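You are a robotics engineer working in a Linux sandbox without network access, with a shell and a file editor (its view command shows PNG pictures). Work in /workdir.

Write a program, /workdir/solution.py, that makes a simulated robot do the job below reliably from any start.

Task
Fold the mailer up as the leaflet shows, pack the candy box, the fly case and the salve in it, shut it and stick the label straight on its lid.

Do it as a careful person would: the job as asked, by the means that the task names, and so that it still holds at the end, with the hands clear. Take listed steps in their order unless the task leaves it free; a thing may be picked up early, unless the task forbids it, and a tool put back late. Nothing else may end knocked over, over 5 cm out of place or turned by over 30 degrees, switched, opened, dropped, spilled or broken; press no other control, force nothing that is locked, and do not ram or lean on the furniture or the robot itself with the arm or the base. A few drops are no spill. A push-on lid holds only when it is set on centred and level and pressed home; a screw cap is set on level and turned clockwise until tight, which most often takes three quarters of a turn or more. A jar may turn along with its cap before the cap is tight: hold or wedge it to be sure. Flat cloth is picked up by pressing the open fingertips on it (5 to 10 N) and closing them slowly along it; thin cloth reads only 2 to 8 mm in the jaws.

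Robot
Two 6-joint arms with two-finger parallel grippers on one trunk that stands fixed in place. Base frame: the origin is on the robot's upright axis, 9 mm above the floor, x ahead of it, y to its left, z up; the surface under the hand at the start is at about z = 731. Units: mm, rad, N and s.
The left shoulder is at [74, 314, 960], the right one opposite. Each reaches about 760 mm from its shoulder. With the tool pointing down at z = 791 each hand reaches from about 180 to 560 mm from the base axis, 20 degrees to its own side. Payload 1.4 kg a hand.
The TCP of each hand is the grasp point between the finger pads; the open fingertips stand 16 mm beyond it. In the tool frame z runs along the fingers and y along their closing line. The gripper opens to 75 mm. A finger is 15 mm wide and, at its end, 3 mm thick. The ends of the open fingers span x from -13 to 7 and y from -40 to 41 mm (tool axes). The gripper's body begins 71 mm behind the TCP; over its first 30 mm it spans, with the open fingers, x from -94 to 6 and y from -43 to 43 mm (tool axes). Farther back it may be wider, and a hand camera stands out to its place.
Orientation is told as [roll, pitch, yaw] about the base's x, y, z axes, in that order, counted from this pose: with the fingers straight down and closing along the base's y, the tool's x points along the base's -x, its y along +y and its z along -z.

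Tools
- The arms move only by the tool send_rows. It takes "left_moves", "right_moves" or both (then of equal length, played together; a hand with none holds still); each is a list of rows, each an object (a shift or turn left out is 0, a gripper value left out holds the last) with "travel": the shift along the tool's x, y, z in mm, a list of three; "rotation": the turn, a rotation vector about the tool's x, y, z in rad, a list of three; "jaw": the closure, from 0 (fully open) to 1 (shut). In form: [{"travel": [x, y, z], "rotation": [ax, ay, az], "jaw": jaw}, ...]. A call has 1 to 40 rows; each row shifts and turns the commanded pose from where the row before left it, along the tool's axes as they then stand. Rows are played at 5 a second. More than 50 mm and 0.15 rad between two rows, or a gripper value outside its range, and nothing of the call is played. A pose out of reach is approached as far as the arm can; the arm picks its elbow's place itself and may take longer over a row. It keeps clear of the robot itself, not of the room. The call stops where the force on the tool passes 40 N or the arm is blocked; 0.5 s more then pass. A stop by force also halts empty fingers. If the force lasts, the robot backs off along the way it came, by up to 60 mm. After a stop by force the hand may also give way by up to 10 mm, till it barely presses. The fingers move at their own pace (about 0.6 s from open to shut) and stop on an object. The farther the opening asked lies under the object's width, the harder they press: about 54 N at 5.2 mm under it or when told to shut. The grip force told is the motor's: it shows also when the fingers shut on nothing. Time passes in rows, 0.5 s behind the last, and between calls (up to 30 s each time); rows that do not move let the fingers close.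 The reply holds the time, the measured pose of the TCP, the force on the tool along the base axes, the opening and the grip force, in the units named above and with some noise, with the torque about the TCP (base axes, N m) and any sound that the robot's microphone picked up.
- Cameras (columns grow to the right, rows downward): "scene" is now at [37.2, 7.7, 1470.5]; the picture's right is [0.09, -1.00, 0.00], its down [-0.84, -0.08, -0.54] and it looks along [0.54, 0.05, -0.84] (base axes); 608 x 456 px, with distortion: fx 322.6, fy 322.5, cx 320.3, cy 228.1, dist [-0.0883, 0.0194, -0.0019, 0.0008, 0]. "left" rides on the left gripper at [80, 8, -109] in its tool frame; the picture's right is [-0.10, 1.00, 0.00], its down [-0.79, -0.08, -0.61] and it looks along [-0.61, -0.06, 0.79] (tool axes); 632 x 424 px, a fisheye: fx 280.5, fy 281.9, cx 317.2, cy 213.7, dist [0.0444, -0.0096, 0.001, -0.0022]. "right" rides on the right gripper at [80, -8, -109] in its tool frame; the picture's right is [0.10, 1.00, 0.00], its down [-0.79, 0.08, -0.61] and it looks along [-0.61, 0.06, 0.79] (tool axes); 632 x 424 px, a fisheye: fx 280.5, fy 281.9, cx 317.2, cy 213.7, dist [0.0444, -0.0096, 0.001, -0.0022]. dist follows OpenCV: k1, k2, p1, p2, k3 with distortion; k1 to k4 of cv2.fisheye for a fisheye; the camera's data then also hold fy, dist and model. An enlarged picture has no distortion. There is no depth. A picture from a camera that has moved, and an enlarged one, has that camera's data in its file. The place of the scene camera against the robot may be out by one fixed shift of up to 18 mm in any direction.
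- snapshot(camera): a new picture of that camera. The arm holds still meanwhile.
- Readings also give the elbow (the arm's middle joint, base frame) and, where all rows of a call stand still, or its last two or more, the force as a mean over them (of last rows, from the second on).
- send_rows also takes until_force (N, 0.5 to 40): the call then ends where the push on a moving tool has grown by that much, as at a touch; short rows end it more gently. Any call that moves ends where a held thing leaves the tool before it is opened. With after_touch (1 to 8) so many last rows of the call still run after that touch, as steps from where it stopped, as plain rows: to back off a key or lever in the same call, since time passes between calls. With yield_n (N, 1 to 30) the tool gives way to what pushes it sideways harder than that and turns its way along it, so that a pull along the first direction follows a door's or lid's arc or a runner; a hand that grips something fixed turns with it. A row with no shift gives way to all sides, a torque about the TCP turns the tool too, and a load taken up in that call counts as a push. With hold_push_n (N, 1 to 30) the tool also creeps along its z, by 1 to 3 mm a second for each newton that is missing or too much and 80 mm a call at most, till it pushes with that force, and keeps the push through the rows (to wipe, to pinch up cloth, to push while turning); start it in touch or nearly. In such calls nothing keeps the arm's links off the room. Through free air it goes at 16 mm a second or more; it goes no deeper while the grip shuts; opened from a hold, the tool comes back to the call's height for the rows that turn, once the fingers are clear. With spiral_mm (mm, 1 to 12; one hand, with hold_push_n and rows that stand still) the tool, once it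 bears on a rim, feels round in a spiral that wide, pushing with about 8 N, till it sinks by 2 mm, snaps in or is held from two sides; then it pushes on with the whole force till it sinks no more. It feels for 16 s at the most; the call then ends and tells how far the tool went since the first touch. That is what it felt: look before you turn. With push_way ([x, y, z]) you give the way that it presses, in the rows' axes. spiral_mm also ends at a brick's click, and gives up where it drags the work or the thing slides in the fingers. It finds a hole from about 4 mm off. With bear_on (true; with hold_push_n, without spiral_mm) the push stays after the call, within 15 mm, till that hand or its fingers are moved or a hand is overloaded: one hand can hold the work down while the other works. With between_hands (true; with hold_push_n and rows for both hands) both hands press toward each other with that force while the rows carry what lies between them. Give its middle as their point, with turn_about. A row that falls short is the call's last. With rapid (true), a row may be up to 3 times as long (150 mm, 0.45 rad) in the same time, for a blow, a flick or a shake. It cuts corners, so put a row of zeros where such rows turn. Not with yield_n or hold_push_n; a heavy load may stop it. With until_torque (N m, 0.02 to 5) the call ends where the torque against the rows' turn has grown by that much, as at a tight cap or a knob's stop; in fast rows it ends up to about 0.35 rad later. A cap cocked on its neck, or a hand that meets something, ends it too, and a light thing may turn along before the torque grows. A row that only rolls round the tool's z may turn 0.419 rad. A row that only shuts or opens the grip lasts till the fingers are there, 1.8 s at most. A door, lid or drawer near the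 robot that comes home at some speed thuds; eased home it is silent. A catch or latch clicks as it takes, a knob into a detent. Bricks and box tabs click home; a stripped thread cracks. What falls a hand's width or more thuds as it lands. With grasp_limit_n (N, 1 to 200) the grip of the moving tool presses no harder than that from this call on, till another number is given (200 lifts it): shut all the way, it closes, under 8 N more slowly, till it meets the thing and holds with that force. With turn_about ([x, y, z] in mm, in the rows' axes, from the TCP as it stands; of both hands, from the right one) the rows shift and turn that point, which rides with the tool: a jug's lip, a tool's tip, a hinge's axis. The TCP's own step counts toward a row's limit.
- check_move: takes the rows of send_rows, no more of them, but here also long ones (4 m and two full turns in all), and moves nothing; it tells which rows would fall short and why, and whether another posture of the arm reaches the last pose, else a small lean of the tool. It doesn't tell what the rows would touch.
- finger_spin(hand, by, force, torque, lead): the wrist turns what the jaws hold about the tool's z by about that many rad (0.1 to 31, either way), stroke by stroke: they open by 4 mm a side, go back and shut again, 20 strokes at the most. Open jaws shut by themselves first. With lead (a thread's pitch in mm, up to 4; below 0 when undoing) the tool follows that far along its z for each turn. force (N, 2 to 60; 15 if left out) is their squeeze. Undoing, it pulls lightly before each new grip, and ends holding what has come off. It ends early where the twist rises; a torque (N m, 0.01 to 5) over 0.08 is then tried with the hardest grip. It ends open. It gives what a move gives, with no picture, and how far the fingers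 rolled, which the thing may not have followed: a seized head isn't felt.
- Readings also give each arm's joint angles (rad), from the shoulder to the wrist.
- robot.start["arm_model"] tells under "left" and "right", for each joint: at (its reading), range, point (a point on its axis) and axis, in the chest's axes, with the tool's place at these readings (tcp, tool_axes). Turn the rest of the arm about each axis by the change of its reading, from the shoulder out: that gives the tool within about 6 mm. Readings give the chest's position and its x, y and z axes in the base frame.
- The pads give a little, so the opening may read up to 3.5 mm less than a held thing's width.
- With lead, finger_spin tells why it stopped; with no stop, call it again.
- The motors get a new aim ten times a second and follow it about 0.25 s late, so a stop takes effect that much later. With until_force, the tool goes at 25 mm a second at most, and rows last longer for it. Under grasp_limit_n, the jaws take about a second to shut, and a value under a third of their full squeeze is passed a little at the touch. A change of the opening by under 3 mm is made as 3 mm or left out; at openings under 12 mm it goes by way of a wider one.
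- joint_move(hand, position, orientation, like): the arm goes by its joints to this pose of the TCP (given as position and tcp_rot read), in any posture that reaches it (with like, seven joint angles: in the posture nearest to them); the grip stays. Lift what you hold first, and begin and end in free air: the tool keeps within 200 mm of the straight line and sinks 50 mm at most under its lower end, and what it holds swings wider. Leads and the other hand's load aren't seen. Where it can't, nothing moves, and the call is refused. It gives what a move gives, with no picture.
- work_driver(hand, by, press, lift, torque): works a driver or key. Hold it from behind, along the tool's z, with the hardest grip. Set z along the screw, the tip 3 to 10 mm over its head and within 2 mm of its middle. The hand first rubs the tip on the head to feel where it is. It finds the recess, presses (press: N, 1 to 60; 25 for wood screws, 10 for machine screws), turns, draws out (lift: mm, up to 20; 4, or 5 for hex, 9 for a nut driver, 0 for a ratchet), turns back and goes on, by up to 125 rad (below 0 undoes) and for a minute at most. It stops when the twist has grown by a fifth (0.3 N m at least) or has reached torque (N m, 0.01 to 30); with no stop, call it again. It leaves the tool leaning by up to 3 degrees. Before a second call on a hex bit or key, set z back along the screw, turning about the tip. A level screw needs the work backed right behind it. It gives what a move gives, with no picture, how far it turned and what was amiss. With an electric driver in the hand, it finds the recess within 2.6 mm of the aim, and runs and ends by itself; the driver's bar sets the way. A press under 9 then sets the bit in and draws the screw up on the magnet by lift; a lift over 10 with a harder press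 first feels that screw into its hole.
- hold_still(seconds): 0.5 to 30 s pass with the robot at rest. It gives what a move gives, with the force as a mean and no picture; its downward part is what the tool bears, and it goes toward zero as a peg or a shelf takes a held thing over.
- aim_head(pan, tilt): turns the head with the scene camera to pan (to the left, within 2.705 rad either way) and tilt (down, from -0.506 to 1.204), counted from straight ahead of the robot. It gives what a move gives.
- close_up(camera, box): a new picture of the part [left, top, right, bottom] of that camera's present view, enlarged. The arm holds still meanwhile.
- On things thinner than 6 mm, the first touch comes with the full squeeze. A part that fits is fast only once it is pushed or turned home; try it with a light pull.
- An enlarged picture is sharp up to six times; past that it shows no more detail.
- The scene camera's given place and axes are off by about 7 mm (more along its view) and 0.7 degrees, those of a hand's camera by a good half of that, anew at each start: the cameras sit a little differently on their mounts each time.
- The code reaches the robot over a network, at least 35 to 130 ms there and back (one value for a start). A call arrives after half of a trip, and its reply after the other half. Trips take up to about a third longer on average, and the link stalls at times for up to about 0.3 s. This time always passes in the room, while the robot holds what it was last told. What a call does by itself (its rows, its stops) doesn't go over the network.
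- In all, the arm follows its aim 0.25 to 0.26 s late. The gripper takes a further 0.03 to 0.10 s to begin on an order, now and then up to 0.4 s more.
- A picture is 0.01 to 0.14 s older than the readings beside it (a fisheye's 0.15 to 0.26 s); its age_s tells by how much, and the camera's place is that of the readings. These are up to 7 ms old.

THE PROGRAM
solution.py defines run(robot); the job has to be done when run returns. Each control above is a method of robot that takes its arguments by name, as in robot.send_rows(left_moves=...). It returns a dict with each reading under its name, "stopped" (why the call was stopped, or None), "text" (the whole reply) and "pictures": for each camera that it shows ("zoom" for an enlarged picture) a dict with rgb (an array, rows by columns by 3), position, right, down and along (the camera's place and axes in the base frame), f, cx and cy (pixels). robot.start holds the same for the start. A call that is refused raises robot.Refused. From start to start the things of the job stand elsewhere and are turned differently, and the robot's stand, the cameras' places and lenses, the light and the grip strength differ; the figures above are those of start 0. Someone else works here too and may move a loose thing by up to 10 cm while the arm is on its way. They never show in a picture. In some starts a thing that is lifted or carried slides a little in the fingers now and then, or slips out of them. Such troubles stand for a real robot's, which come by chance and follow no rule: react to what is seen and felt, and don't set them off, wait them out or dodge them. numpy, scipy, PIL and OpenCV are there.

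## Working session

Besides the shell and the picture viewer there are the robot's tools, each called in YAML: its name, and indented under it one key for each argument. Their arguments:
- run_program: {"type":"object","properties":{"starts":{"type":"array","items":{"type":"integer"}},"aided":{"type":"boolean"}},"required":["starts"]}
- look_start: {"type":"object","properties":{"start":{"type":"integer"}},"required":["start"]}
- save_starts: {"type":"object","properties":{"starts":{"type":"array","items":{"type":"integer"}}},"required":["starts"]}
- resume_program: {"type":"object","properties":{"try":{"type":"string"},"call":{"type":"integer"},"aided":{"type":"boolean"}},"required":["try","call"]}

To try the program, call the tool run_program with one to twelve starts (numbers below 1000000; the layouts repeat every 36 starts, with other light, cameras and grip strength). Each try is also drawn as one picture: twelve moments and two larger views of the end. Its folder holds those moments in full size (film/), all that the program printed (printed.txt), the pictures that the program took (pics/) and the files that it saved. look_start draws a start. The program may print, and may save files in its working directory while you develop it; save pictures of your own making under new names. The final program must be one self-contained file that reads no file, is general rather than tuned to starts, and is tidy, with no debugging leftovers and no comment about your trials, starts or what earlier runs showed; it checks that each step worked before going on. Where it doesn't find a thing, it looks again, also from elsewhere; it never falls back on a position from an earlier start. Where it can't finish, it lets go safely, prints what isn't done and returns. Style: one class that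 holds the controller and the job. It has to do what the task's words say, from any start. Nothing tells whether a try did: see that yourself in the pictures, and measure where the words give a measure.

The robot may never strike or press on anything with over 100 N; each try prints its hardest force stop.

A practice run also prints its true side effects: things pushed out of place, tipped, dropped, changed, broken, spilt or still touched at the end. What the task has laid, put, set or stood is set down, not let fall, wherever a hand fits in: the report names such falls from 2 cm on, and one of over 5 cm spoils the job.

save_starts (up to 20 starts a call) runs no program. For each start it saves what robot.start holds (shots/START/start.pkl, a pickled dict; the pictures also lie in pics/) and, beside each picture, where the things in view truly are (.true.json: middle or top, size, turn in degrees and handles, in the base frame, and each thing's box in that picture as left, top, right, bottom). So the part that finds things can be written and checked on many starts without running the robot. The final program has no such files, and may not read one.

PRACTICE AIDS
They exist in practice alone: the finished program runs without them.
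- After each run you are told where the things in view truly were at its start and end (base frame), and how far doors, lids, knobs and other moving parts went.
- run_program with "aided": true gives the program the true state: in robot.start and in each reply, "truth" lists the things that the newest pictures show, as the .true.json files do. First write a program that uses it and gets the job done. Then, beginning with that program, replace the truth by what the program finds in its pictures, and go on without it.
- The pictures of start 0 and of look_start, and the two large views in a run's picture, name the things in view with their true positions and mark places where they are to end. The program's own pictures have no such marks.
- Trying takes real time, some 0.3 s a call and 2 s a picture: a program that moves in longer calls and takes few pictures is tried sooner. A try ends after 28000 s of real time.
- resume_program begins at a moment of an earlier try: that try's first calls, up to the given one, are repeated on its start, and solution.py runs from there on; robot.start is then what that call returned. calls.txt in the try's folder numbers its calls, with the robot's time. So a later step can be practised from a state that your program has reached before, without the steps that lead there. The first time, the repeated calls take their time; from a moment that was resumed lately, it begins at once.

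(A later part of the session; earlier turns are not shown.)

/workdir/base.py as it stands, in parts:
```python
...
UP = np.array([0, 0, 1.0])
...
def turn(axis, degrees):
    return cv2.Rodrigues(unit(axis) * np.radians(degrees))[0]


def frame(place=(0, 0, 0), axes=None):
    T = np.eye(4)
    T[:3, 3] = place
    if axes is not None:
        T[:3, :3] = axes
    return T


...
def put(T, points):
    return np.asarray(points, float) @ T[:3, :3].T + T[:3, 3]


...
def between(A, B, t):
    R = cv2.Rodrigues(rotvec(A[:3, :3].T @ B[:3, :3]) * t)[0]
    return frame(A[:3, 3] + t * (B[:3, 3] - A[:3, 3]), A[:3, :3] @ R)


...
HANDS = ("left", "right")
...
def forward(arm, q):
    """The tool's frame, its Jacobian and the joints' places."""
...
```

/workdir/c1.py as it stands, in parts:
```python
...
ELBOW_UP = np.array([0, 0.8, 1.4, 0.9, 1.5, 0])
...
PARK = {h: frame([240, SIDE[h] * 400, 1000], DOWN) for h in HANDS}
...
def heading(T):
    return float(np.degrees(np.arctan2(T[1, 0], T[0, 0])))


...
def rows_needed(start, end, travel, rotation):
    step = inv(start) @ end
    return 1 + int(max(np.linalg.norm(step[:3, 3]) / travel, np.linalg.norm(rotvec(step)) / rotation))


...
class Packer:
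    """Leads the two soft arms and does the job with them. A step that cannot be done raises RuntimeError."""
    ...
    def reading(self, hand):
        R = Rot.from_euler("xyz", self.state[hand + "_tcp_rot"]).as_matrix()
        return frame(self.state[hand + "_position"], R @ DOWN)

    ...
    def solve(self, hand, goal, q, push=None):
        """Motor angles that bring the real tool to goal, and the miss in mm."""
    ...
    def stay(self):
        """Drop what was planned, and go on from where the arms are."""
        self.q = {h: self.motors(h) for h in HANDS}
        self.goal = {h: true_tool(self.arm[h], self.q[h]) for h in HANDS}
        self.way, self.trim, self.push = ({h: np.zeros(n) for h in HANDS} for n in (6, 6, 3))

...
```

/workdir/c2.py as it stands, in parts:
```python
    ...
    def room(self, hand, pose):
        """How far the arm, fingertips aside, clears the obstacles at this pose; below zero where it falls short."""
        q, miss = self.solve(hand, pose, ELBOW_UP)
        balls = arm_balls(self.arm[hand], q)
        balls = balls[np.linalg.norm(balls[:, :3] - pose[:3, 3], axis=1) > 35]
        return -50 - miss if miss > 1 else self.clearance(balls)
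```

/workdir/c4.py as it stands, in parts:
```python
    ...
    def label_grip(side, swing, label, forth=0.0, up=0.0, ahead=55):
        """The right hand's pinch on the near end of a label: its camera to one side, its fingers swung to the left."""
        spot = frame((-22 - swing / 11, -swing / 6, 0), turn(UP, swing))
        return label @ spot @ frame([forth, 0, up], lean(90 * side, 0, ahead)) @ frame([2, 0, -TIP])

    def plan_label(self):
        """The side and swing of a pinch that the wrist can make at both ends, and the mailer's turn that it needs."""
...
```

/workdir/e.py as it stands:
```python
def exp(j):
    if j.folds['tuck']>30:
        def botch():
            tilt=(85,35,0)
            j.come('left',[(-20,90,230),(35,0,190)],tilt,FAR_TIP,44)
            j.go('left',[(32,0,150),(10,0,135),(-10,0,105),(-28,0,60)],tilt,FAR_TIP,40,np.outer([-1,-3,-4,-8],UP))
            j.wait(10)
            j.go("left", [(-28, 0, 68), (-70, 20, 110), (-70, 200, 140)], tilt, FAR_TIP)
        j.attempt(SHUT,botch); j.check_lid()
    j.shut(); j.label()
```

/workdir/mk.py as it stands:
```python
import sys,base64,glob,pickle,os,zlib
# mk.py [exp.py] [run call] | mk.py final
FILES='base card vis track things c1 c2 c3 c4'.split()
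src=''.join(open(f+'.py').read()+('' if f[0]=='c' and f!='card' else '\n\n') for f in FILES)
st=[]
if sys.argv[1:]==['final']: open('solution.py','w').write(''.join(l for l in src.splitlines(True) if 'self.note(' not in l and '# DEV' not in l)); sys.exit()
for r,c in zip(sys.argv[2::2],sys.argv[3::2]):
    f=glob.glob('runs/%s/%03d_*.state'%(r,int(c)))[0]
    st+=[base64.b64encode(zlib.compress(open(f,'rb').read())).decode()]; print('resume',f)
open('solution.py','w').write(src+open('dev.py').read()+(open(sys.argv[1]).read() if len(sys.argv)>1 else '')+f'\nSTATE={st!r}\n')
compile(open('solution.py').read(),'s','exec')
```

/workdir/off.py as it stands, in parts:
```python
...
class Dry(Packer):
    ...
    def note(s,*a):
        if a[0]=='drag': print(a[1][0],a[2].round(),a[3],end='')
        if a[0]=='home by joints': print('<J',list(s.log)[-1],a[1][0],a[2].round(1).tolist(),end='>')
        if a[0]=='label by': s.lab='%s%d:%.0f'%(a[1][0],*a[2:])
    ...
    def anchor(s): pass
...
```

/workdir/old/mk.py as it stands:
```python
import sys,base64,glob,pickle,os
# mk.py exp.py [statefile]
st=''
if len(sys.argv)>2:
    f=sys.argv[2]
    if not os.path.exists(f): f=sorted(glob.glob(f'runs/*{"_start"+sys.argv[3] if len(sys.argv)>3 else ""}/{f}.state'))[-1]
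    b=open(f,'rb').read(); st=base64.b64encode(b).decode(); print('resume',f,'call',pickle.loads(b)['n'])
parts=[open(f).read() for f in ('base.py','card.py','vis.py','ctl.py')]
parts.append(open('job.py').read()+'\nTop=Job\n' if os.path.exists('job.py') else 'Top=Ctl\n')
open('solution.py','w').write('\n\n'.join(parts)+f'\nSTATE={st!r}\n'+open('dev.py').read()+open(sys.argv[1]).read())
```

```bash
cd /workdir && cat c2.py; sed -n 330,336p c4.py
```

```text
    # Seeing

    def look(self, point, radius):
        """An enlarged picture of the head's camera round a point; pic["T"] maps the world into it."""
        P = put(self.scene["T"], point)
        u, v = project(self.scene, P)
        half = max(radius * self.scene["f"] / P[2], 38)
        height, width = self.scene["rgb"].shape[:2]
        box = np.clip([u - half * 4 / 3, v - half, u + half * 4 / 3, v + half], 0, [width, height] * 2)
        pic = dict(self.robot.close_up(camera="scene", box=[int(b) for b in box])["pictures"]["zoom"])
        pic["T"] = inv(self.level @ camera_frame(pic))
        return pic

    def overview(self):
        self.scene = dict(self.robot.snapshot(camera="scene")["pictures"]["scene"])
        self.scene["T"] = inv(self.level @ camera_frame(self.scene))
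        return self.scene

    def find_blank(self):
        """Find the flat blank. As it lies level, it also tells how the head's camera really sits."""
        self.move({h: [frame([240, self.goal[h][1, 3], 1000], DOWN), PARK[h]] for h in HANDS}, 220)
        self.anchor()
        for pan, tilt in ((0.08, 1.05), (0.3, 0.9), (-0.2, 0.9)):
            self.state = self.robot.aim_head(pan=pan, tilt=tilt)
            T = self.overview()["T"]
            rough = inv(T) @ match_outline(self.scene, T @ frame([420, 0, 741]), range(0, 360, 5), 300)
            pic = self.look(put(rough, [50, 0, 0]), 240)
            T, good, _ = fit_outline(pic, pic["T"] @ rough)
            if good > 100:
                box = inv(pic["T"]) @ T
                self.box = frame(box[:3, 3], turn(UP, heading(box)))
                self.level = self.box @ inv(box)
                self.scene["T"] = self.scene["T"] @ inv(self.level)
                return
        raise RuntimeError("the flat mailer is not to be seen")

    def find_room(self):
        self.table = find_table(self.overview(), put(self.box, MIDDLE))
        self.leaflet = find_leaflet(self.scene, self.table)

    def survey(self, expected):
        """Measure where the mailer is and how its panels stand; expected holds the folds that should have changed."""
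        spreads = {name: max(abs(angle - self.folds[name]) + 30, 45) for name, angle in expected.items()}
        flat = {name: 0.0 for name, angle in self.folds.items() if abs(angle) < 8}
        spreads = {"base": 0, **dict.fromkeys(flat, 2), **dict.fromkeys(self.locked, 0.5), **spreads}
        spreads = np.array([spreads.get(name, 20.0) for name in NAMES])
        # The step may also have changed nothing, but that takes more evidence.
        guesses = {(0, *{**self.folds, **flat, **change}.values(), 0, 0): doubt
                   for change, doubt in (({}, 8), (expected, 0))}
        # While the back wall is low, the lid's weight may tip the base up.
        backs = self.folds["back"], expected.get("back", 0)
        tips = range(0, 29, 4) if backs[0] < 33 and max(backs) > 5 else [0]
        for shift, swing, enough in ((40, 12, 0.7), (150, 50, 0.7), (260, 60, 0.55)):
            pic = self.look(put(self.box, (25, 0, 50)), shift + (90 if "right top" in self.locked else 145))
            T = pic["T"] @ self.box
            fits = [(doubt, *fit_shape(pic, T @ across(51.5, -tip), np.array(guess), spreads, shift, swing))
                    for tip in tips for guess, doubt in guesses.items()]
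            shape, found = max(fits, key=lambda fit: fit[1] - fit[0])[2:]
            if found > enough:
                self.box = self.work = self.box @ frame([*shape[-2:], 0], turn(UP, shape[0]))
                self.folds = dict(zip(NAMES[1:], shape[1:-2]))
                return
        raise RuntimeError("the mailer is not to be seen as it should be")

    def calibrate(self, hand):
        """Find the arm's errors from views of the flat blank through the hand's own camera."""
        arm, views, pics, lags = self.arm[hand], [], [], []
        self.work = frame(put(self.box, MIDDLE))
        for tilt, place in VIEWS:
            goal = self.pose(hand, place, tilt, (0, 0, 0))
            back = unit((arm["point"][0] - goal[:3, 3]) * [1, 1, 0])
            goals = (frame(nearer * back) @ goal for nearer in (0, 40, -40, 80, -80, 120, -120, 160, -160))
            goal = next((g for g in goals if self.room(hand, g) > 15 and self.reaches(hand, [g])), None)
            if goal is None:
                continue
            with suppress(RuntimeError):
                self.move({hand: goal}, 220, rest=1)
            if self.adrift:
                self.withdraw()
                self.anchor()
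                continue
            lags.append(self.lag[hand] + (self.q[hand] - self.motors(hand)) * self.way[hand])
            pic = dict(self.robot.snapshot(camera=hand)["pictures"][hand])
            pic["mount"] = inv(self.reading(hand)) @ camera_frame(pic)
            pics.append(pic)
            rough = match_outline(pic, inv(camera_frame(pic)) @ self.box, range(-9, 10, 3), 60)
            T, good, found = fit_outline(pic, rough)
            if good > 70 and good > 0.85 * found:
                views.append((self.motors(hand), self.box @ inv(T)))
        self.withdraw()
        if len(views) < 5:
            return False
        self.lag[hand] = np.median(lags, 0)
        mount = between(pics[0]["mount"], pics[-1]["mount"], 0.5)
        tips = find_fingertips(pics, put(inv(mount), FINGERTIPS))

        def miss(x):
            e = x.reshape(5, 6) * ERROR_SPREAD
            K = mount @ small(e[4])
            out = [x * 0.6, (project(pics[0], put(inv(K), FINGERTIPS)) - tips).ravel() * 1.5]
            for q, C in views:
                E = K @ inv(C) @ true_tool(arm, q, error=e)
                out += [E[:3, 3], rotvec(E) * 200]
            return np.concatenate(out)
        fit = least_squares(miss, np.zeros(30), loss="soft_l1", f_scale=1.5, max_nfev=25)
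        arm["error"] = fit.x.reshape(5, 6) * ERROR_SPREAD
        arm["mount"] = mount @ small(arm["error"][4])
        self.goal[hand] = true_tool(arm, self.q[hand])
        before = self.box
        self.survey({})
        self.note(hand, 'cal', len(views), fit.fun[30:34], '%.2f' % fit.fun[34:].std(), '%.1f' % apart(before, self.box))
        return fit.fun[34:].std() < 2 and apart(before, self.box) < 4

    def recentre(self):
        """Shift the world, which the head's camera has set, to where the two arms have it."""
        point = self.box[:3, 3]
        shift = frame(point - np.mean([put(small(arm["error"][0]), point) for arm in self.arm.values()], 0))
        self.note('recentre', shift[:3, 3], self.truth.get('mailer', {}).get('centre', point) - point)
        self.level, self.box = shift @ self.level, shift @ self.box
        self.W = shift @ self.__dict__.get('W', shift)  # DEV
        for h in HANDS:
            self.arm[h]["error"][0, :3] += shift[:3, 3]
            self.goal[h] = shift @ self.goal[h]

    def hand_view(self, hand):
        pic = dict(self.robot.snapshot(camera=hand)["pictures"][hand])
        pic["T"] = inv(self.tool(hand) @ self.arm[hand]["mount"])
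        return pic

    def patch_near(self, pic, name, point, half, lift=0.0, slack=14):
        plane = frame([*point[:2], self.box[2, 3] + PATCHES[name][1] + lift])
        return find_patch(pic, name, plane, (half, half), slack)

    def find(self, name):
        """Where a thing lies: as the head sees it, or else as a hand does from several places above the table."""
        hand = "right" if name == "label" else "left"
        middle = put(inv(self.table), self.leaflet[:3, 3])[1] + (-430 if name == "label" else 70)
        area = self.table @ frame([200, middle, PATCHES[name][1]]), (260, 260 if name == "label" else 400)
        rough = find_patch(self.overview(), name, *area, 20)
        found = None if rough is None else self.patch_near(self.look(rough[:3, 3], 80), name, rough[:3, 3], 80)
        for x, y in ((230, 400), (330, 500), (380, 280), (330, 100)):
            if found is not None:
                break
            self.move({hand: frame([x, SIDE[hand] * y, 1000], DOWN)}, 220, {hand: 75}, rest=1)
            found = find_patch(self.hand_view(hand), name, *area)
        if found is None:
            raise RuntimeError(f"the {name} is not to be seen")
        return found

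    def inset(self, points):
        """How far these points lie inside the table, which reaches at least as far back as the leaflet."""
        x = put(inv(self.table), points)[..., 0]
        return np.minimum(x, put(inv(self.table) @ self.leaflet, (130, 0, 0))[0] - x)

    def obstacles(self, robot=True, mailer=True):
        """The blocks that the arms keep clear of: each one's frame, half sizes and height."""
        blocks = []
        if robot:
            blocks += [(frame([0, 0, 875]), (160, 450), 0)]
            blocks += [(frame(arm["point"][0] * [1, 1, 0]), (50, 50), 1060) for arm in self.arm.values()]
        if self.leaflet is not None:
            blocks += [(self.leaflet @ frame([65, 210, 0]), (65 - top / 5, 210), top + 60) for top in (0, 60, 120, 190)]
        if self.feeder is not None:
            blocks += [(self.feeder @ frame([34, 0, 0]), (72, 60), 3)]
        if mailer and self.packing:
            lid = self.box @ frame([54, 0, 0])
            blocks += [(self.box, (55, 95), 60), (lid, (4, 130), 160), (lid, (4, 80), 212)]
        return blocks

    def clearance(self, balls, **which):
        gaps = []
        for T, halves, top in self.obstacles(**which):
            P = put(inv(T), balls[..., :3])
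            P[..., :2] = np.abs(P[..., :2])
            beyond = P - (*halves, top)
            gaps.append(np.linalg.norm(np.maximum(beyond, 0), axis=-1) + np.minimum(beyond.max(-1), 0) - balls[..., 3])
        return np.min(gaps, (0, -1))

    def room(self, hand, pose):
        """How far the arm, fingertips aside, clears the obstacles at this pose; below zero where it falls short."""
        q, miss = self.solve(hand, pose, ELBOW_UP)
        balls = arm_balls(self.arm[hand], q)
        balls = balls[np.linalg.norm(balls[:, :3] - pose[:3, 3], axis=1) > 35]
        return -50 - miss if miss > 1 else self.clearance(balls)
            if self.folds["lid"] > 84:
                return
        raise RuntimeError("the lid does not shut")

    # The label

    @staticmethod
```

```bash
cd /workdir && awk '$1>=945' runs/101_start922/calls.txt | grep -v send_rows | tr '\n' ';'; echo; ls runs/101_start922/pics | tail -n 24 | tr '\n' ' '; echo; echo; awk '$1>=640' runs/101_start737/calls.txt | grep -v send_rows | tr '\n' ';'; echo; ls runs/101_start737/pics | grep png | tail -n 16 | tr '\n' ' '; echo; cat mont.py
```

```text
958 1452.0 s hold_still;964 1463.6 s close_up;971 1478.5 s close_up;990 1509.0 s hold_still;996 1520.5 s close_up;1003 1535.1 s close_up;1015 1564.7 s close_up;1034 1604.4 s hold_still;1037 1612.7 s close_up;1039 1617.5 s snapshot;1041 1622.6 s snapshot;1042 1622.9 s close_up;1044 1627.1 s snapshot;1059 1643.8 s joint_move;1060 1644.7 s joint_move;1079 1658.7 s close_up;
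945_zoom.json 945_zoom.png 951_zoom.json 951_zoom.png 952_zoom.json 952_zoom.png 953_scene.json 953_scene.png 954_zoom.json 954_zoom.png 966_zoom.json 966_zoom.png 967_scene.json 967_scene.png 968_zoom.json 968_zoom.png 971_left.json 971_left.png 982_zoom.json 982_zoom.png 992_zoom.json 992_zoom.png 993_zoom.json 993_zoom.png 

648 1058.9 s close_up;649 1059.6 s close_up;650 1059.9 s snapshot;651 1060.2 s close_up;652 1060.4 s check_move;654 1063.1 s snapshot;655 1063.7 s check_move;665 1076.5 s close_up;675 1092.9 s close_up;676 1093.6 s close_up;695 1124.6 s hold_still;701 1136.3 s close_up;721 1168.8 s hold_still;727 1180.4 s close_up;740 1211.4 s close_up;751 1242.0 s close_up;766 1287.1 s close_up;777 1317.5 s close_up;791 1350.1 s close_up;
690_zoom.png 700_zoom.png 701_zoom.png 702_scene.png 703_zoom.png 706_left.png 717_zoom.png 727_zoom.png 728_zoom.png 754_zoom.png 781_zoom.png 794_zoom.png 806_zoom.png 821_zoom.png 833_zoom.png 847_zoom.png 
import sys
from PIL import Image
def mont(fs,cols=3,out='/workdir/a.png',w=608):
    ims=[Image.open(f).convert('RGB') for f in fs]
    h=int(w*0.75)
    im=Image.new('RGB',(w*cols,h*((len(ims)+cols-1)//cols)))
    for i,x in enumerate(ims):
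        s=min(w/x.width,h/x.height); im.paste(x.resize((int(x.width*s),int(x.height*s)),Image.LANCZOS),(w*(i%cols),h*(i//cols)))
    im.save(out)
if __name__=='__main__': mont(sys.argv[3:],int(sys.argv[1]),w=int(sys.argv[2]))
```

```bash
cd /workdir && P=runs/101_start737/pics; python3 mont.py 3 520 $P/754_zoom.png $P/781_zoom.png $P/794_zoom.png $P/806_zoom.png $P/821_zoom.png $P/833_zoom.png $P/847_zoom.png; sed -n 1,40p c3.py; sed -n 336,440p c4.py
```

```text
    # Folding the body

    def achieve(self, panel, least, expected, step, *arguments, tries=5):
        """Repeat a step, with a fresh look after each go, until a panel stands at this angle at least."""
        while self.angle(panel) < least:
            if not tries:
                raise RuntimeError(f"the mailer's {panel} stays at {self.angle(panel):.0f} degrees")
            tries -= 1
            self.attempt(expected, step, *arguments)

    def attempt(self, expected, step, *arguments):
        """Do a step, clear the hands and see what has come of it; expected holds the folds that it is to change."""
        self.work = self.box
        try:
            step(*arguments)
            self.withdraw()
        except RuntimeError:
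            self.let_go()
        self.anchor()
        self.survey(expected)

    def angle(self, panel):
        """A panel's fold; for an inner wall, the sum of the two folds above the outer wall."""
        return self.folds[panel] + (self.folds[panel.replace("inner", "top")] if "inner" in panel else 0)

    def on_inner(self, hand, r, off=0.0):
        outer = self.folds[hand + " outer"]
        return rolled(outer, outer + self.angle(hand + " inner"), r, off)

    def raise_inner(self, hand):
        """Lift a side's flat inner wall by rubbing up along its edge, then fold it over so that it stays upright."""
        hinge, length = 151.3, 62.2
        if self.folds["back"] > 50:
            self.hold(OTHER[hand])
        else:
            self.press(OTHER[hand], 0, 0, (60, 40, 5))
        self.go(hand, (-25, 220, 120), speed=220, jaw=0)
        if self.angle(hand + " inner") < 20:
            edge, angles = hinge + length, [10, 22, 36, 50]
    @staticmethod
    def label_grip(side, swing, label, forth=0.0, up=0.0, ahead=55):
        """The right hand's pinch on the near end of a label: its camera to one side, its fingers swung to the left."""
        spot = frame((-22 - swing / 11, -swing / 6, 0), turn(UP, swing))
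        return label @ spot @ frame([forth, 0, up], lean(90 * side, 0, ahead)) @ frame([2, 0, -TIP])

    def plan_label(self):
        """The side and swing of a pinch that the wrist can make at both ends, and the mailer's turn that it needs."""
        def ease(side, swing, angle):
            lid = self.box @ frame(axes=turn(UP, angle - 3)) @ frame(LABEL_PLACE)
            places = (self.feeder, -33, 7), (self.feeder, 0, 6), (self.feeder, 20, 85), (lid, 6, 35)
            room = min(12, *(self.room("right", self.label_grip(side, swing, *place)) for place in places))
            return room + side / 2 - swing / 8 - angle / 3
        return max(product((1, -1), range(0, 76, 15), (0, 10, 20, 30)), key=lambda choice: ease(*choice))

    def turn_box(self, angle):
        """Turn the shut mailer with a fingertip on each side."""
        self.work = self.box @ frame(60 * UP)
        tracks = {h: np.array([turn(UP, t * angle * SIDE[h]) @ (0, 80, 0) for t in (0, 0.1, 0.5, 1)]) for h in HANDS}
        self.rub(tracks, dict.fromkeys(HANDS, SLIDE_TILTS[0]))
        self.box = self.box @ frame(axes=turn(UP, angle))

    def stick_label(self, side, swing):
        """Peel the label off its feeder, after a last look from close by, and lay it on the lid."""
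        grip = partial(self.label_grip, side, swing)
        self.move({"right": grip(self.feeder, -30, 70)}, 200, {"right": 30}, rest=1)
        seen = find_patch(self.hand_view("right"), "label", frame(self.feeder[:3, 3]), (160, 160), by_size=True)
        self.note('hand sees label', None if seen is None else (put(inv(self.feeder), seen[:3, 3]), round(heading(inv(self.feeder) @ seen), 1)))
        label = self.feeder if seen is None else seen
        if np.linalg.norm((label - self.feeder)[:3, 3]) > 30:
            raise RuntimeError("the feeder has been moved")
        self.move({"right": grip(label, -33, 3 + swing / 25)}, 120)
        self.settle("right")
        self.move({"right": grip(label, 0, 1.5 + swing / 25)}, 50)
        self.settle("right")
        self.move({"right": grip(label, 0, 5)}, 50)
        with suppress(RuntimeError):
            self.move({}, jaw={"right": 0}, rest=3)
        self.move({"right": [grip(label, *peel) for peel in ((0, 6), (4, 20), (17, 43), (22, 85))]}, 30, {"right": 0})
        self.anchor()
        self.lay_label(side, swing)

    def lay_label(self, side, swing):
        """Lay the pinched label on the lid from its far end on, and let go once the other hand has pinned it."""
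        def sloping(slope, ahead, more=0.0):
            length = put(inv(grip(np.eye(4), 0, 0, 90)), (37.5, 30, 0))[2] - TIP + 4
            c, s = np.cos(np.radians(slope)), np.sin(np.radians(slope))
            return grip(target, length * (1 - c) - 4, length * s + more, ahead)
        grip = partial(self.label_grip, side, swing)
        self.work = self.box @ frame(LABEL_PLACE)
        self.move({"right": grip(self.work, 0, 85, 70)}, 120, {"right": 0}, rest=2)
        held = self.tool("right") @ inv(grip(np.eye(4), 0, 0, 90 + LABEL_DROOP))
        pic = self.look(held[:3, 3], 70)
        slid = find_patch({**pic, "T": pic["T"] @ held}, "label", np.eye(4), (85, 85))
        self.note("held", None if slid is None else (slid[:2, 3], round(heading(slid), 1)))
        self.keep("held", held=held)  # DEV
        # A label that is pinched at a slant turns a little, both as the jaws tilt it and as it is laid down.
        slid = frame(axes=turn(UP, 5.5 * np.sin(np.radians(2 * swing)))) if slid is None else slid
        target = self.work @ frame(axes=turn(UP, -swing / 30)) @ inv(slid)
        self.move({"right": sloping(35, 55, 45)}, 120)
        self.go("left", (10, 80, 50), (90, 55, 5), speed=200, jaw=0)
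        self.move({"right": sloping(35, 55, 8)}, 50)
        self.settle("right")
        self.move({"right": [sloping(*way) for way in ((35, 55), (25, 60), (14, 65), (5, 67))]}, 30)
        self.dab(15, 0)
        lower = frame([0, -10 * side, 0])
        self.move({"right": grip(target, -4, 5, 67) @ lower}, 30, {"right": 20}, rest=2)
        self.move({"right": [grip(target, -24, 4, 66) @ lower, grip(target, -42, 7, 62) @ lower]}, 20)
        self.move({"right": grip(target, -40, 60)}, 120)
        self.go("left", [(15, 0, 8), (5, 60, 60)], DAB_TILT, CORNER)

    def dab(self, x, y):
        self.go("left", [(x, y + 5, 22), (x, y, 8)], DAB_TILT, CORNER, jaw=0)
        self.go("left", (x, y, -2), DAB_TILT, CORNER, 30, -6 * UP, rest=3)

    def smooth_label(self, label):
        self.work = frame(label[:3, 3], self.box[:3, :3])
        self.go("left", (0, 60, 70), DAB_TILT, CORNER, 220)
        for x, y in ((0, 0), (-27, 0), (-28, 20), (0, 21), (28, 20), (28, -20), (0, -21), (-28, -20)):
            self.dab(x, y)
            self.go("left", (x, y, 12), DAB_TILT, CORNER, 60)

    def label_on_lid(self):
        top = put(self.box, 60 * UP)
        return self.patch_near(self.look(top, 90), "label", top, 130, -13.5)

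    def label(self):
        for count in range(6):
            self.feeder = self.find("label")
            side, swing, angle = self.plan_label()
            self.note('label by', str(side), swing, angle)
            if angle and count < 3:
                self.attempt(SHUT, self.turn_box, angle)
                continue
            self.attempt(SHUT, self.stick_label, side, swing)
            label, spot = self.label_on_lid(), self.feeder[:3, 3]
            # A label that is neither on the lid nor on the feeder still clings to a finger.
            if label is None and self.patch_near(self.look(spot, 160), "label", spot, 160) is None:
                self.attempt(SHUT, self.lay_label, side, swing)
                label = self.label_on_lid()
            if label is not None:
                break
        else:
            raise RuntimeError("the label does not get onto the lid")
        skew = heading(inv(self.box) @ label)
```

View /workdir/a.png

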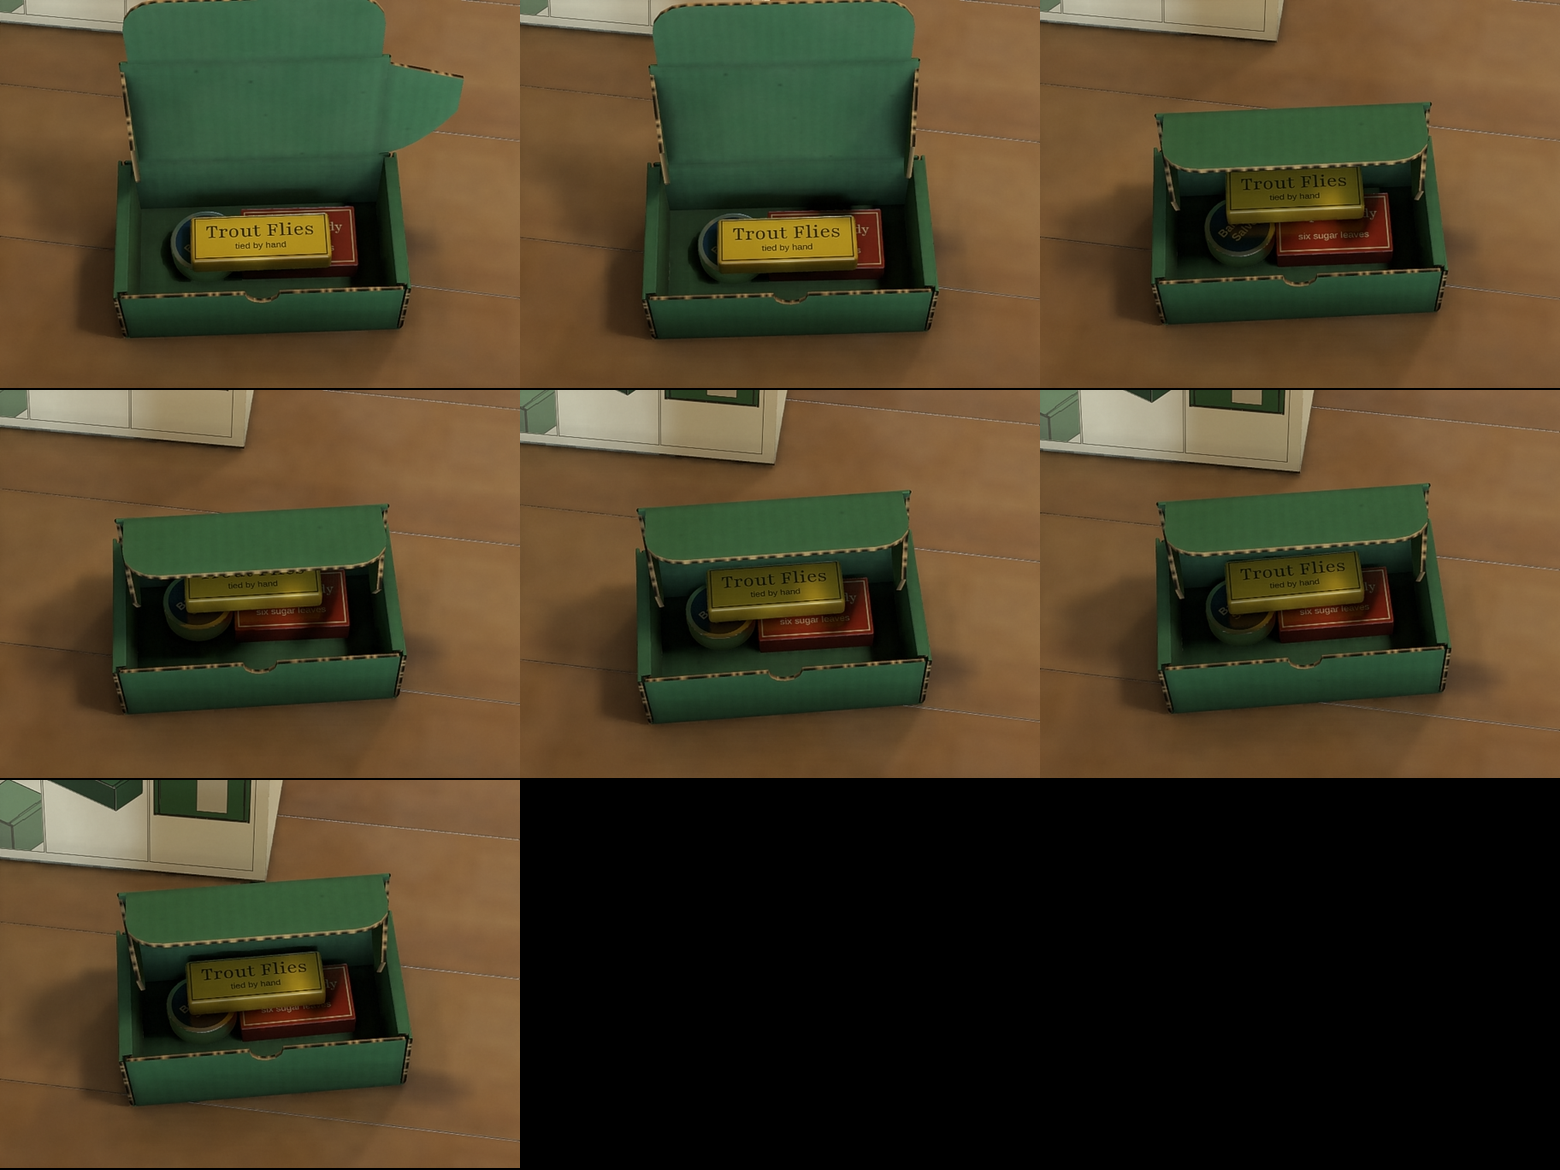

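```bash
cd /workdir && P=runs/101_start922/pics; F=$(ls $P | grep png | sort -n | tail -n 4); echo $F; python3 mont.py 2 600 $(for f in $F; do echo $P/$f; done); awk '$1>=1040 && $1<1070' runs/101_start922/calls.txt | tr '\n' ';'; cat $P/$(echo $F | cut -d' ' -f3 | sed s/png/json/) | tr -d ' \n' | cut -c1-500; cat base.py | sed -n 104,194p
```

```text
1104_scene.png 1105_zoom.png 1107_right.png 1142_zoom.png
1040 1622.5 s send_rows;1041 1622.6 s snapshot;1042 1622.9 s close_up;1043 1627.0 s send_rows;1044 1627.1 s snapshot;1045 1628.4 s send_rows;1046 1629.2 s send_rows;1047 1629.9 s send_rows;1048 1630.7 s send_rows;1049 1631.4 s send_rows;1050 1632.2 s send_rows;1051 1633.6 s send_rows;1052 1634.3 s send_rows;1053 1635.1 s send_rows;1054 1635.9 s send_rows;1055 1636.6 s send_rows;1056 1637.4 s send_rows;1057 1639.0 s send_rows;1058 1643.0 s send_rows;1059 1643.8 s joint_move;1060 1644.7 s joint_move;1061 1645.5 s send_rows;1062 1646.2 s send_rows;1063 1647.0 s send_rows;1064 1647.8 s send_rows;1065 1648.5 s send_rows;1066 1649.3 s send_rows;1067 1650.1 s send_rows;1068 1650.8 s send_rows;1069 1651.6 s send_rows;{"position":[97.1,-399.1,934.7],"right":[0.2301,0.5375,0.8112],"down":[0.3581,-0.8219,0.443],"along":[0.9049,0.1886,-0.3816],"f":280.5,"cx":317.2,"cy":213.7,"fy":281.9,"dist":[0.0444,-0.0096,0.001,-0.0022],"model":"fisheye","age_s":0.184}
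TIP = 16.0
JOINTS = [0, 1, 3, 4, 5, 6]
STRAIGHTEST_ELBOW = 0.5
# How far each joint yields beyond its motor: in rad for a N m, and in rad as its load changes sides.
FLEX = np.array([1.5, 1.0, 1.5, 5, 5, 5]) / 1000
PLAY = 0.003


def arm_model(start, hand):
    m = start["arm_model"][hand]
    chest = np.array(start["chest position"])
    limits = np.array(m["range"])[JOINTS]
    limits[2, 0] = STRAIGHTEST_ELBOW
    return dict(error=np.zeros((5, 6)), at=np.array(m["at"])[JOINTS], range=limits,
                point=np.array(m["point"])[JOINTS] + chest, axis=unit(np.array(m["axis"])[JOINTS]),
                tool=frame(m["tcp"] + chest, Rot.from_matrix(np.array(m["tool_axes"]).T).as_matrix()))


def forward(arm, q):
    """The tool's frame, its Jacobian and the joints' places."""
    T = np.eye(4)
    axes, points = [], []
    for p, a, angle in zip(arm["point"], arm["axis"], q - arm["at"]):
        axes.append(T[:3, :3] @ a)
        points.append(put(T, p))
        R = cv2.Rodrigues(a * angle)[0]
        T = T @ frame(p - R @ p, R)
    T = T @ arm["tool"]
    axes, points = np.array(axes), np.array(points)
    return T, np.vstack([np.cross(axes, T[:3, 3] - points).T, axes.T]), points


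def weight_torques(T, J, points):
    """About what the arm's own weight puts on each joint, in N m."""
    masses = [(1, 1.5, points[1:3].mean(0)), (2, 1.0, points[2:4].mean(0)), (3, 0.45, points[4]),
              (4, 0.4, points[5]), (5, 0.7, put(T, [-40, 0, -90]))]
    torques = np.zeros(6)
    for last, mass, centre in masses:
        lever = centre - points
        torques[:last + 1] += 0.0098 * mass * (J[4] * lever[:, 0] - J[3] * lever[:, 1])[:last + 1]
    return torques


def true_tool(arm, q, push=None, error=None):
    """Where the tool really is at the motor angles q: base, joint zeros, sag and play corrected."""
    e = arm["error"] if error is None else error
    T, J, points = forward(arm, q)
    g = weight_torques(T, J, points)
    q = q + e[1] + e[2] * g + e[3] * np.tanh(g / 0.1)
    if push is not None:
        load = -J[:3].T @ push / 1000
        q = q + FLEX * load + PLAY * (np.tanh((g + load) / 0.1) - np.tanh(g / 0.1))
    return small(e[0]) @ forward(arm, q)[0]


def inverse(arm, goal, q):
    """Joint angles near q for a tool frame, and by how much they miss it. Short of reach, the tool leans."""
    weight = np.array([1, 1, 1, 30, 30, 30.0])
    low, high = arm["range"].T
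    for _ in range(40):
        T, J, _ = forward(arm, q)
        miss = weight * np.r_[goal[:3, 3] - T[:3, 3], cv2.Rodrigues(goal[:3, :3] @ T[:3, :3].T)[0].ravel()]
        J = J * weight[:, None]
        for _ in range(2):
            step = np.linalg.solve(J.T @ J + 2 * np.eye(6), J.T @ miss)
            J = J * np.where(step > 0, q < high, q > low)
        q = np.clip(q + step * min(1, 0.4 / (np.abs(step).max() + 1e-9)), low, high)
        if np.abs(step).max() < 0.001:
            break
    return q, float(np.linalg.norm(miss))


def string(a, b, radius, count):
    return np.c_[np.linspace(a, b, count), np.full(count, radius)]


HAND_BALLS = np.vstack([string([-44, 0, -100], [-44, 0, -166], 33, 4), string([-10, 0, -118], [65, 0, -118], 8, 6),
                        [[86, 0, -118, 20]], string([-3, 0, 8], [-8, 0, -60], 9, 6),
                        string([-3, 0, 8], [-78, 0, -62], 9, 8),
                        *(string([x, -33, -78], [x, 33, -78], 13, 4) for x in (-4, -30, -58, -84))])


def arm_balls(arm, q):
    """Balls (x, y, z, radius) that fill the hand, the wrist and the forearm."""
    T, _, points = forward(arm, q)
    hub = put(T, [-44, 0, -166])
    out = unit(points[4] - hub)
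    balls = np.vstack([np.c_[put(T, HAND_BALLS[:, :3]), HAND_BALLS[:, 3]], string(points[2], points[3], 45, 7),
                       string(hub + 40 * out, hub + 72 * out, 36, 2), string(points[3], hub + 40 * out, 38, 3)])
    balls[:, :3] = put(true_tool(arm, q) @ inv(T), balls[:, :3])
    return balls
```

View /workdir/a.png

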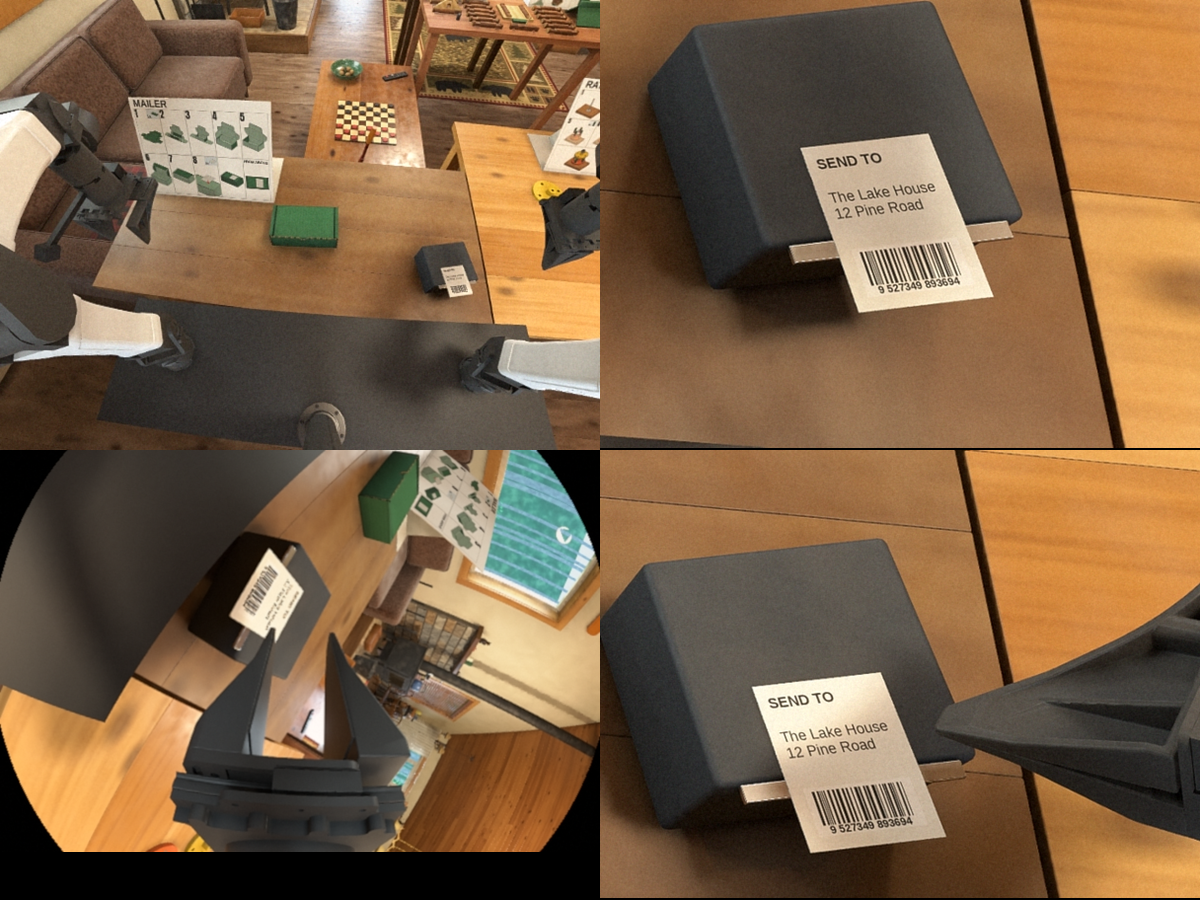

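```bash
cd /workdir && cat dry.py | cut -c1-220 | head -60; ls shots | tr '\n' ' '; grep -l "label by" runs/09*/printed.txt | while read f; do s=$(echo $f | sed 's/.*start//; s/\/.*//'); echo -n "$((s%36)):$(grep 'label by' $f | sed 's/.*by //' | tr '\n' ',') "; done | tr ' ' '_' | sed 's/,_/,\n/g' | sort -n | uniq | tr '\n' ' '
```

```text
# dry.py e.py state : run exp offline, no robot (reach and gap warnings; see(tag,F=..) gives the folds expected there)
import sys,itertools
exec(open('off.py').read())
LONG={'F':'front','B':'back','lid':'lid','tuck':'tuck',**{a+k:b+' '+v for a,b in (('L','left'),('R','right')) for k,v in dict(fe='front ear',be='back ear',w='wing',o='outer',t='top',i='inner').items()}}
class T9(dict):
    def __missing__(s,k): return {'now':50}
class Dry(Top):
    truth=T9(); folds={}; log=[]; rows=0
    def play(s,plan,jaw,rest=0,**k): s.rows+=len(next(iter(plan.values())))+3+rest
    def rep(s,*a): pass
    def bend(s,hand,place,angles,tilt,tip=(0,0,16),*a,**k): s.sweep(hand,place,angles,tilt,tip); s.rows+=3*len(angles); return 0
    def local(s,h,q,goal):
        b=arm_balls(s.arm[h],q); b=b[np.linalg.norm(b[:,:3]-put(goal,(0,0,16)),axis=1)>30]; b[:,:3]=put(inv(s.box),b[:,:3]); return b
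    def see(s,tag,*a,**f):
        s.folds={**s.folds,**{LONG[k]:v for k,v in f.items()}}
        B={h:s.local(h,s.q[h],s.goal[h]) for h in HANDS}; s.log.append((s.folds,B))
        print('[%s]'%tag,*[(*card_gap(b,s.folds),'z%.0f'%(b[:,2]-b[:,3]).min(),'x%.0f'%(b[:30,0]-b[:30,3]).min()) for b in B.values()],'gap %.0f'%ball_gap(*B.values()))
    def best(s,h,n,xs,ys,yaws=range(-60,121,30),ins=(0,15,30,45),ahs=(0,12,24,36,48)):
        log=s.log[-n:]; fs=[{k:a.get(k,0)*(1-t)+b[k]*t for k in b} for (a,_),(b,_) in zip(log,log[1:]) for t in np.linspace(0,1,6)]
        tree=cKDTree(np.vstack([cloud(f) for f in fs])); other=np.vstack([B[OTHER[h]] for _,B in log]); res=[]
        for x,y,*tilt in itertools.product(xs,ys,yaws,ins,ahs):
            g=s.pose(h,(x,y,1.5),tilt); q,m=s.solve(h,g,Q0[h])
            if m>1: continue
            b=s.local(h,q,g); c=(round((tree.query(b[:,:3])[0]-b[:,3]).min()),round(ball_gap(b,other)),round((b[:,2]-b[:,3]).min()))
            res.append((min(c[0],c[1]-12,c[2]+5),c,(x,y),tilt))
        for r in sorted(res)[::-1][:5]: print('   best',h,r)
    def S(s,h,t,**f): s.see(t,**f)
    V=S
    def cam(s,*a): pass
    def need(s,*a): pass
    def save(s,*a): pass
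    def settle(s,*a,**k): pass
    def tool(s,h): return s.goal[h]
    def retrue(s,*a): pass
class Rb:
    def __getattr__(s,k): return lambda **kw: j.state
Top=Dry
j=load(sys.argv[2]); j.truth=T9(); j.robot=Rb()
exec(open(sys.argv[1]).read()); exp(j); print('time',j.rows/5)
0 1 10 11 12 13 14 15 16 17 18 19 2 20 21 22 23 24 25 26 27 28 29 3 30 31 32 33 34 35 4 5 6 7 8 9 0:-1_15_0, 1:-1_15_0, 1:-1_15_0,-1_15_0, 2:-1_15_0, 2:-1_45_0, 2:-1_60_0, 3:1_0_0, 4:1_0_0, 5:-1_15_0, 5:1_0_0, 6:1_0_0, 7:1_0_0, 8:1_0_0, 9:1_0_0, 10:1_0_0, 11:-1_0_20,-1_0_0, 12:-1_75_0, 13:1_0_0, 14:1_0_0, 15:1_0_0, 16:1_0_0, 17:1_0_0,1_0_0,1_0_0, 18:-1_60_0, 18:-1_75_0, 19:1_0_0, 20:-1_30_0, 20:-1_45_0, 21:1_0_0, 22:-1_60_0, 23:-1_0_20,-1_0_10,-1_0_0, 23:-1_0_20,-1_0_10,-1_0_10,-1_0_0, 24:-1_0_0, 24:-1_15_0, 25:1_0_0, 26:-1_15_0, 26:1_15_0, 27:-1_15_0, 28:1_0_0, 29:1_0_0, 30:1_0_0, 31:1_0_0, 32:1_0_0, 33:1_0_0, 34:1_0_0, 35:1_0_0, 
```

```bash
cd /workdir && cat > lab.py <<'E'
import sys,pickle,glob,re
exec(''.join(l for f in 'base card vis track things c1 c2 c3 c4'.split() for l in open(f+'.py') if 'self.note(' not in l and '# DEV' not in l))
np.set_printoptions(precision=2,suppress=True,linewidth=200)
def load(f):
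    j=Packer.__new__(Packer); j.__dict__.update(pickle.load(open(f,'rb'))); return j
def states(lay,pat='*shut_lid'):
    return [f for f in sorted(glob.glob('runs/09*/%s.state'%pat)+glob.glob('runs/08[5-9]*/%s.state'%pat)+glob.glob('runs/1*/%s.state'%pat)) if int(re.search(r'start(\d+)',f).group(1))%36==lay]
def follow(j,h,path,q=None,first=None,show=False):
    first=PARK[h] if first is None else first; q=j.solve(h,first,ELBOW_UP)[0] if q is None else q; worst=0; jump=0
    for g in path:
        n=rows_needed(first,g,40,.13)
        for t in np.arange(1,n+1)/n:
            q0=q; q,m=j.solve(h,between(first,g,t),q); worst=max(worst,m); jump=max(jump,np.abs(q-q0).max())
            if show: print('   ',q,'%.1f'%m)
        first=g
    return q,m,worst,jump
E
cat > t.py <<'E'
exec(open('lab.py').read())
fs=states(22); print(fs)
j=load(fs[-1]); print(j.feeder[:3,3],heading(j.feeder),j.box[:3,3],j.arm['right']['range'].T)
for dx,dy,da in ((0,0,0),(-4,0,0),(4,0,0),(0,0,1),(0,0,-1),(-8,0,0),(0,4,0),(0,-4,0)):
    j.feeder=frame([275+dx,-318+dy,806],turn(UP,11+da)); j.box=frame([429,78,732],turn(UP,1.5))
    side,swing,a=j.plan_label()
    g=j.label_grip(side,swing,j.feeder,-30,70)
    print(dx,dy,da,side,swing,a,g[:3,3],put(g,[80,-8,-109]),j.solve('right',g,ELBOW_UP),follow(j,'right',[g],show=dx==dy==da==0))
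E
python3 t.py
```

```text
['runs/092_start22/878_shut_lid.state', 'runs/095_start94/870_shut_lid.state', 'runs/099_start130/781_shut_lid.state']
[ 271.15 -316.    814.38] 10.738897323608398 [425.02  74.86 740.88] [[-2.58 -1.54  0.5  -1.54  0.03 -2.06]
 [ 3.02  2.06  3.05  1.54  3.11  2.06]]
    [-0.52 -0.11  1.87  1.36  1.44 -0.44] 0.0
    [-0.59 -0.1   1.92  1.33  1.33 -0.46] 0.0
    [-0.66 -0.09  1.98  1.3   1.23 -0.48] 0.0
    [-0.74 -0.06  2.03  1.27  1.13 -0.5 ] 0.0
    [-0.81 -0.03  2.09  1.24  1.04 -0.53] 0.0
    [-0.87  0.02  2.14  1.21  0.95 -0.56] 0.0
    [-0.94  0.08  2.19  1.19  0.87 -0.6 ] 0.0
    [-1.    0.15  2.24  1.16  0.79 -0.64] 0.0
    [-1.06  0.25  2.28  1.13  0.72 -0.69] 0.0
0 0 0 -1 45 0 [ 225.06 -364.96  885.18] [ 106.24 -398.05  941.14] (array([-1.06,  0.25,  2.28,  1.13,  0.72, -0.69]), 0.00018758678050061735) (array([-1.06,  0.25,  2.28,  1.13,  0.72, -0.69]), 0.0003517458060679023, 0.0010074562311478987, np.float64(0.10712827451651097))
-4 0 0 -1 45 0 [ 221.06 -364.96  885.18] [ 102.24 -398.05  941.14] (array([-1.08,  0.25,  2.28,  1.14,  0.72, -0.71]), 0.00017576263647946873) (array([-1.08,  0.25,  2.28,  1.14,  0.72, -0.71]), 0.00035339123186701793, 0.001022206386463156, np.float64(0.10710293479083055))
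4 0 0 -1 45 0 [ 229.06 -364.96  885.18] [ 110.24 -398.05  941.14] (array([-1.05,  0.25,  2.27,  1.12,  0.71, -0.67]), 0.00020018206834164232) (array([-1.05,  0.25,  2.27,  1.12,  0.71, -0.67]), 0.00035190516828618226, 0.0009928390848834036, np.float64(0.10715345695096512))
0 0 1 -1 45 0 [ 225.88 -365.82  885.18] [ 107.66 -400.98  941.14] (array([-1.05,  0.26,  2.26,  1.14,  0.72, -0.7 ]), 0.00017797545036753475) (array([-1.05,  0.26,  2.26,  1.14,  0.72, -0.7 ]), 0.0003568840692028375, 0.00097501091144301, np.float64(0.10686664817984681))
0 0 -1 -1 45 0 [ 224.24 -364.08  885.18] [ 104.87 -395.09  941.14] (array([-1.07,  0.24,  2.29,  1.12,  0.71, -0.68]), 0.0001974172060854194) (array([-1.07,  0.24,  2.29,  1.12,  0.71, -0.68]), 0.0003512530137934755, 0.001039897793160302, np.float64(0.10738382862668638))
-8 0 0 -1 60 0 [ 226.03 -373.16  885.18] [ 119.83 -435.88  941.14] (array([-0.96,  0.39,  2.11,  1.3 ,  0.81, -0.88]), 5.9644640672874345e-05) (array([-0.96,  0.39,  2.11,  1.3 ,  0.81, -0.88]), 0.000982096452944504, 0.000982096452944504, np.float64(0.11507380707883685))
0 4 0 -1 45 0 [ 225.06 -360.96  885.18] [ 106.24 -394.05  941.14] (array([-1.05,  0.23,  2.29,  1.12,  0.71, -0.68]), 0.0001906268831141658) (array([-1.05,  0.23,  2.29,  1.12,  0.71, -0.68]), 0.00034038115874241494, 0.001025950844829452, np.float64(0.10717140859457386))
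0 -4 0 -1 45 0 [ 225.06 -368.96  885.18] [ 106.24 -402.05  941.14] (array([-1.07,  0.26,  2.26,  1.14,  0.72, -0.7 ]), 0.00018464779227807658) (array([-1.07,  0.26,  2.26,  1.14,  0.72, -0.7 ]), 0.0003641776790501397, 0.0009915484340868642, np.float64(0.10708494970392013))
```

```bash
cd /workdir && cat > e.py <<'E'
def exp(j):
    j.state=j.robot.start; j.sent={h:j.reading(h) for h in HANDS}
    for h in HANDS: j.arm[h]['error']*=0
    j.stay(); j.adrift=True; j.anchor()
    F=frame([270,-318,802],turn(UP,11))
    for swing in (30,45,60,75):
        path=[j.label_grip(-1,swing,F,*p) for p in ((-30,70),(-33,3+swing/25),(0,1.5+swing/25),(22,85))]
        q,aims=j.q['right'],[j.sent['right']]
        for g in path:
            q=j.solve('right',g,q)[0]; aims.append(forward(j.arm['right'],q)[0])
        t=j.robot.check_move(right_moves=list(map(row,aims,aims[1:])))['text']
        print(swing,[round(j.room('right',g)) for g in path],t[:500])
E
python3 mk.py e.py 099_start130 781
```

```text
resume runs/099_start130/781_shut_lid.state
```

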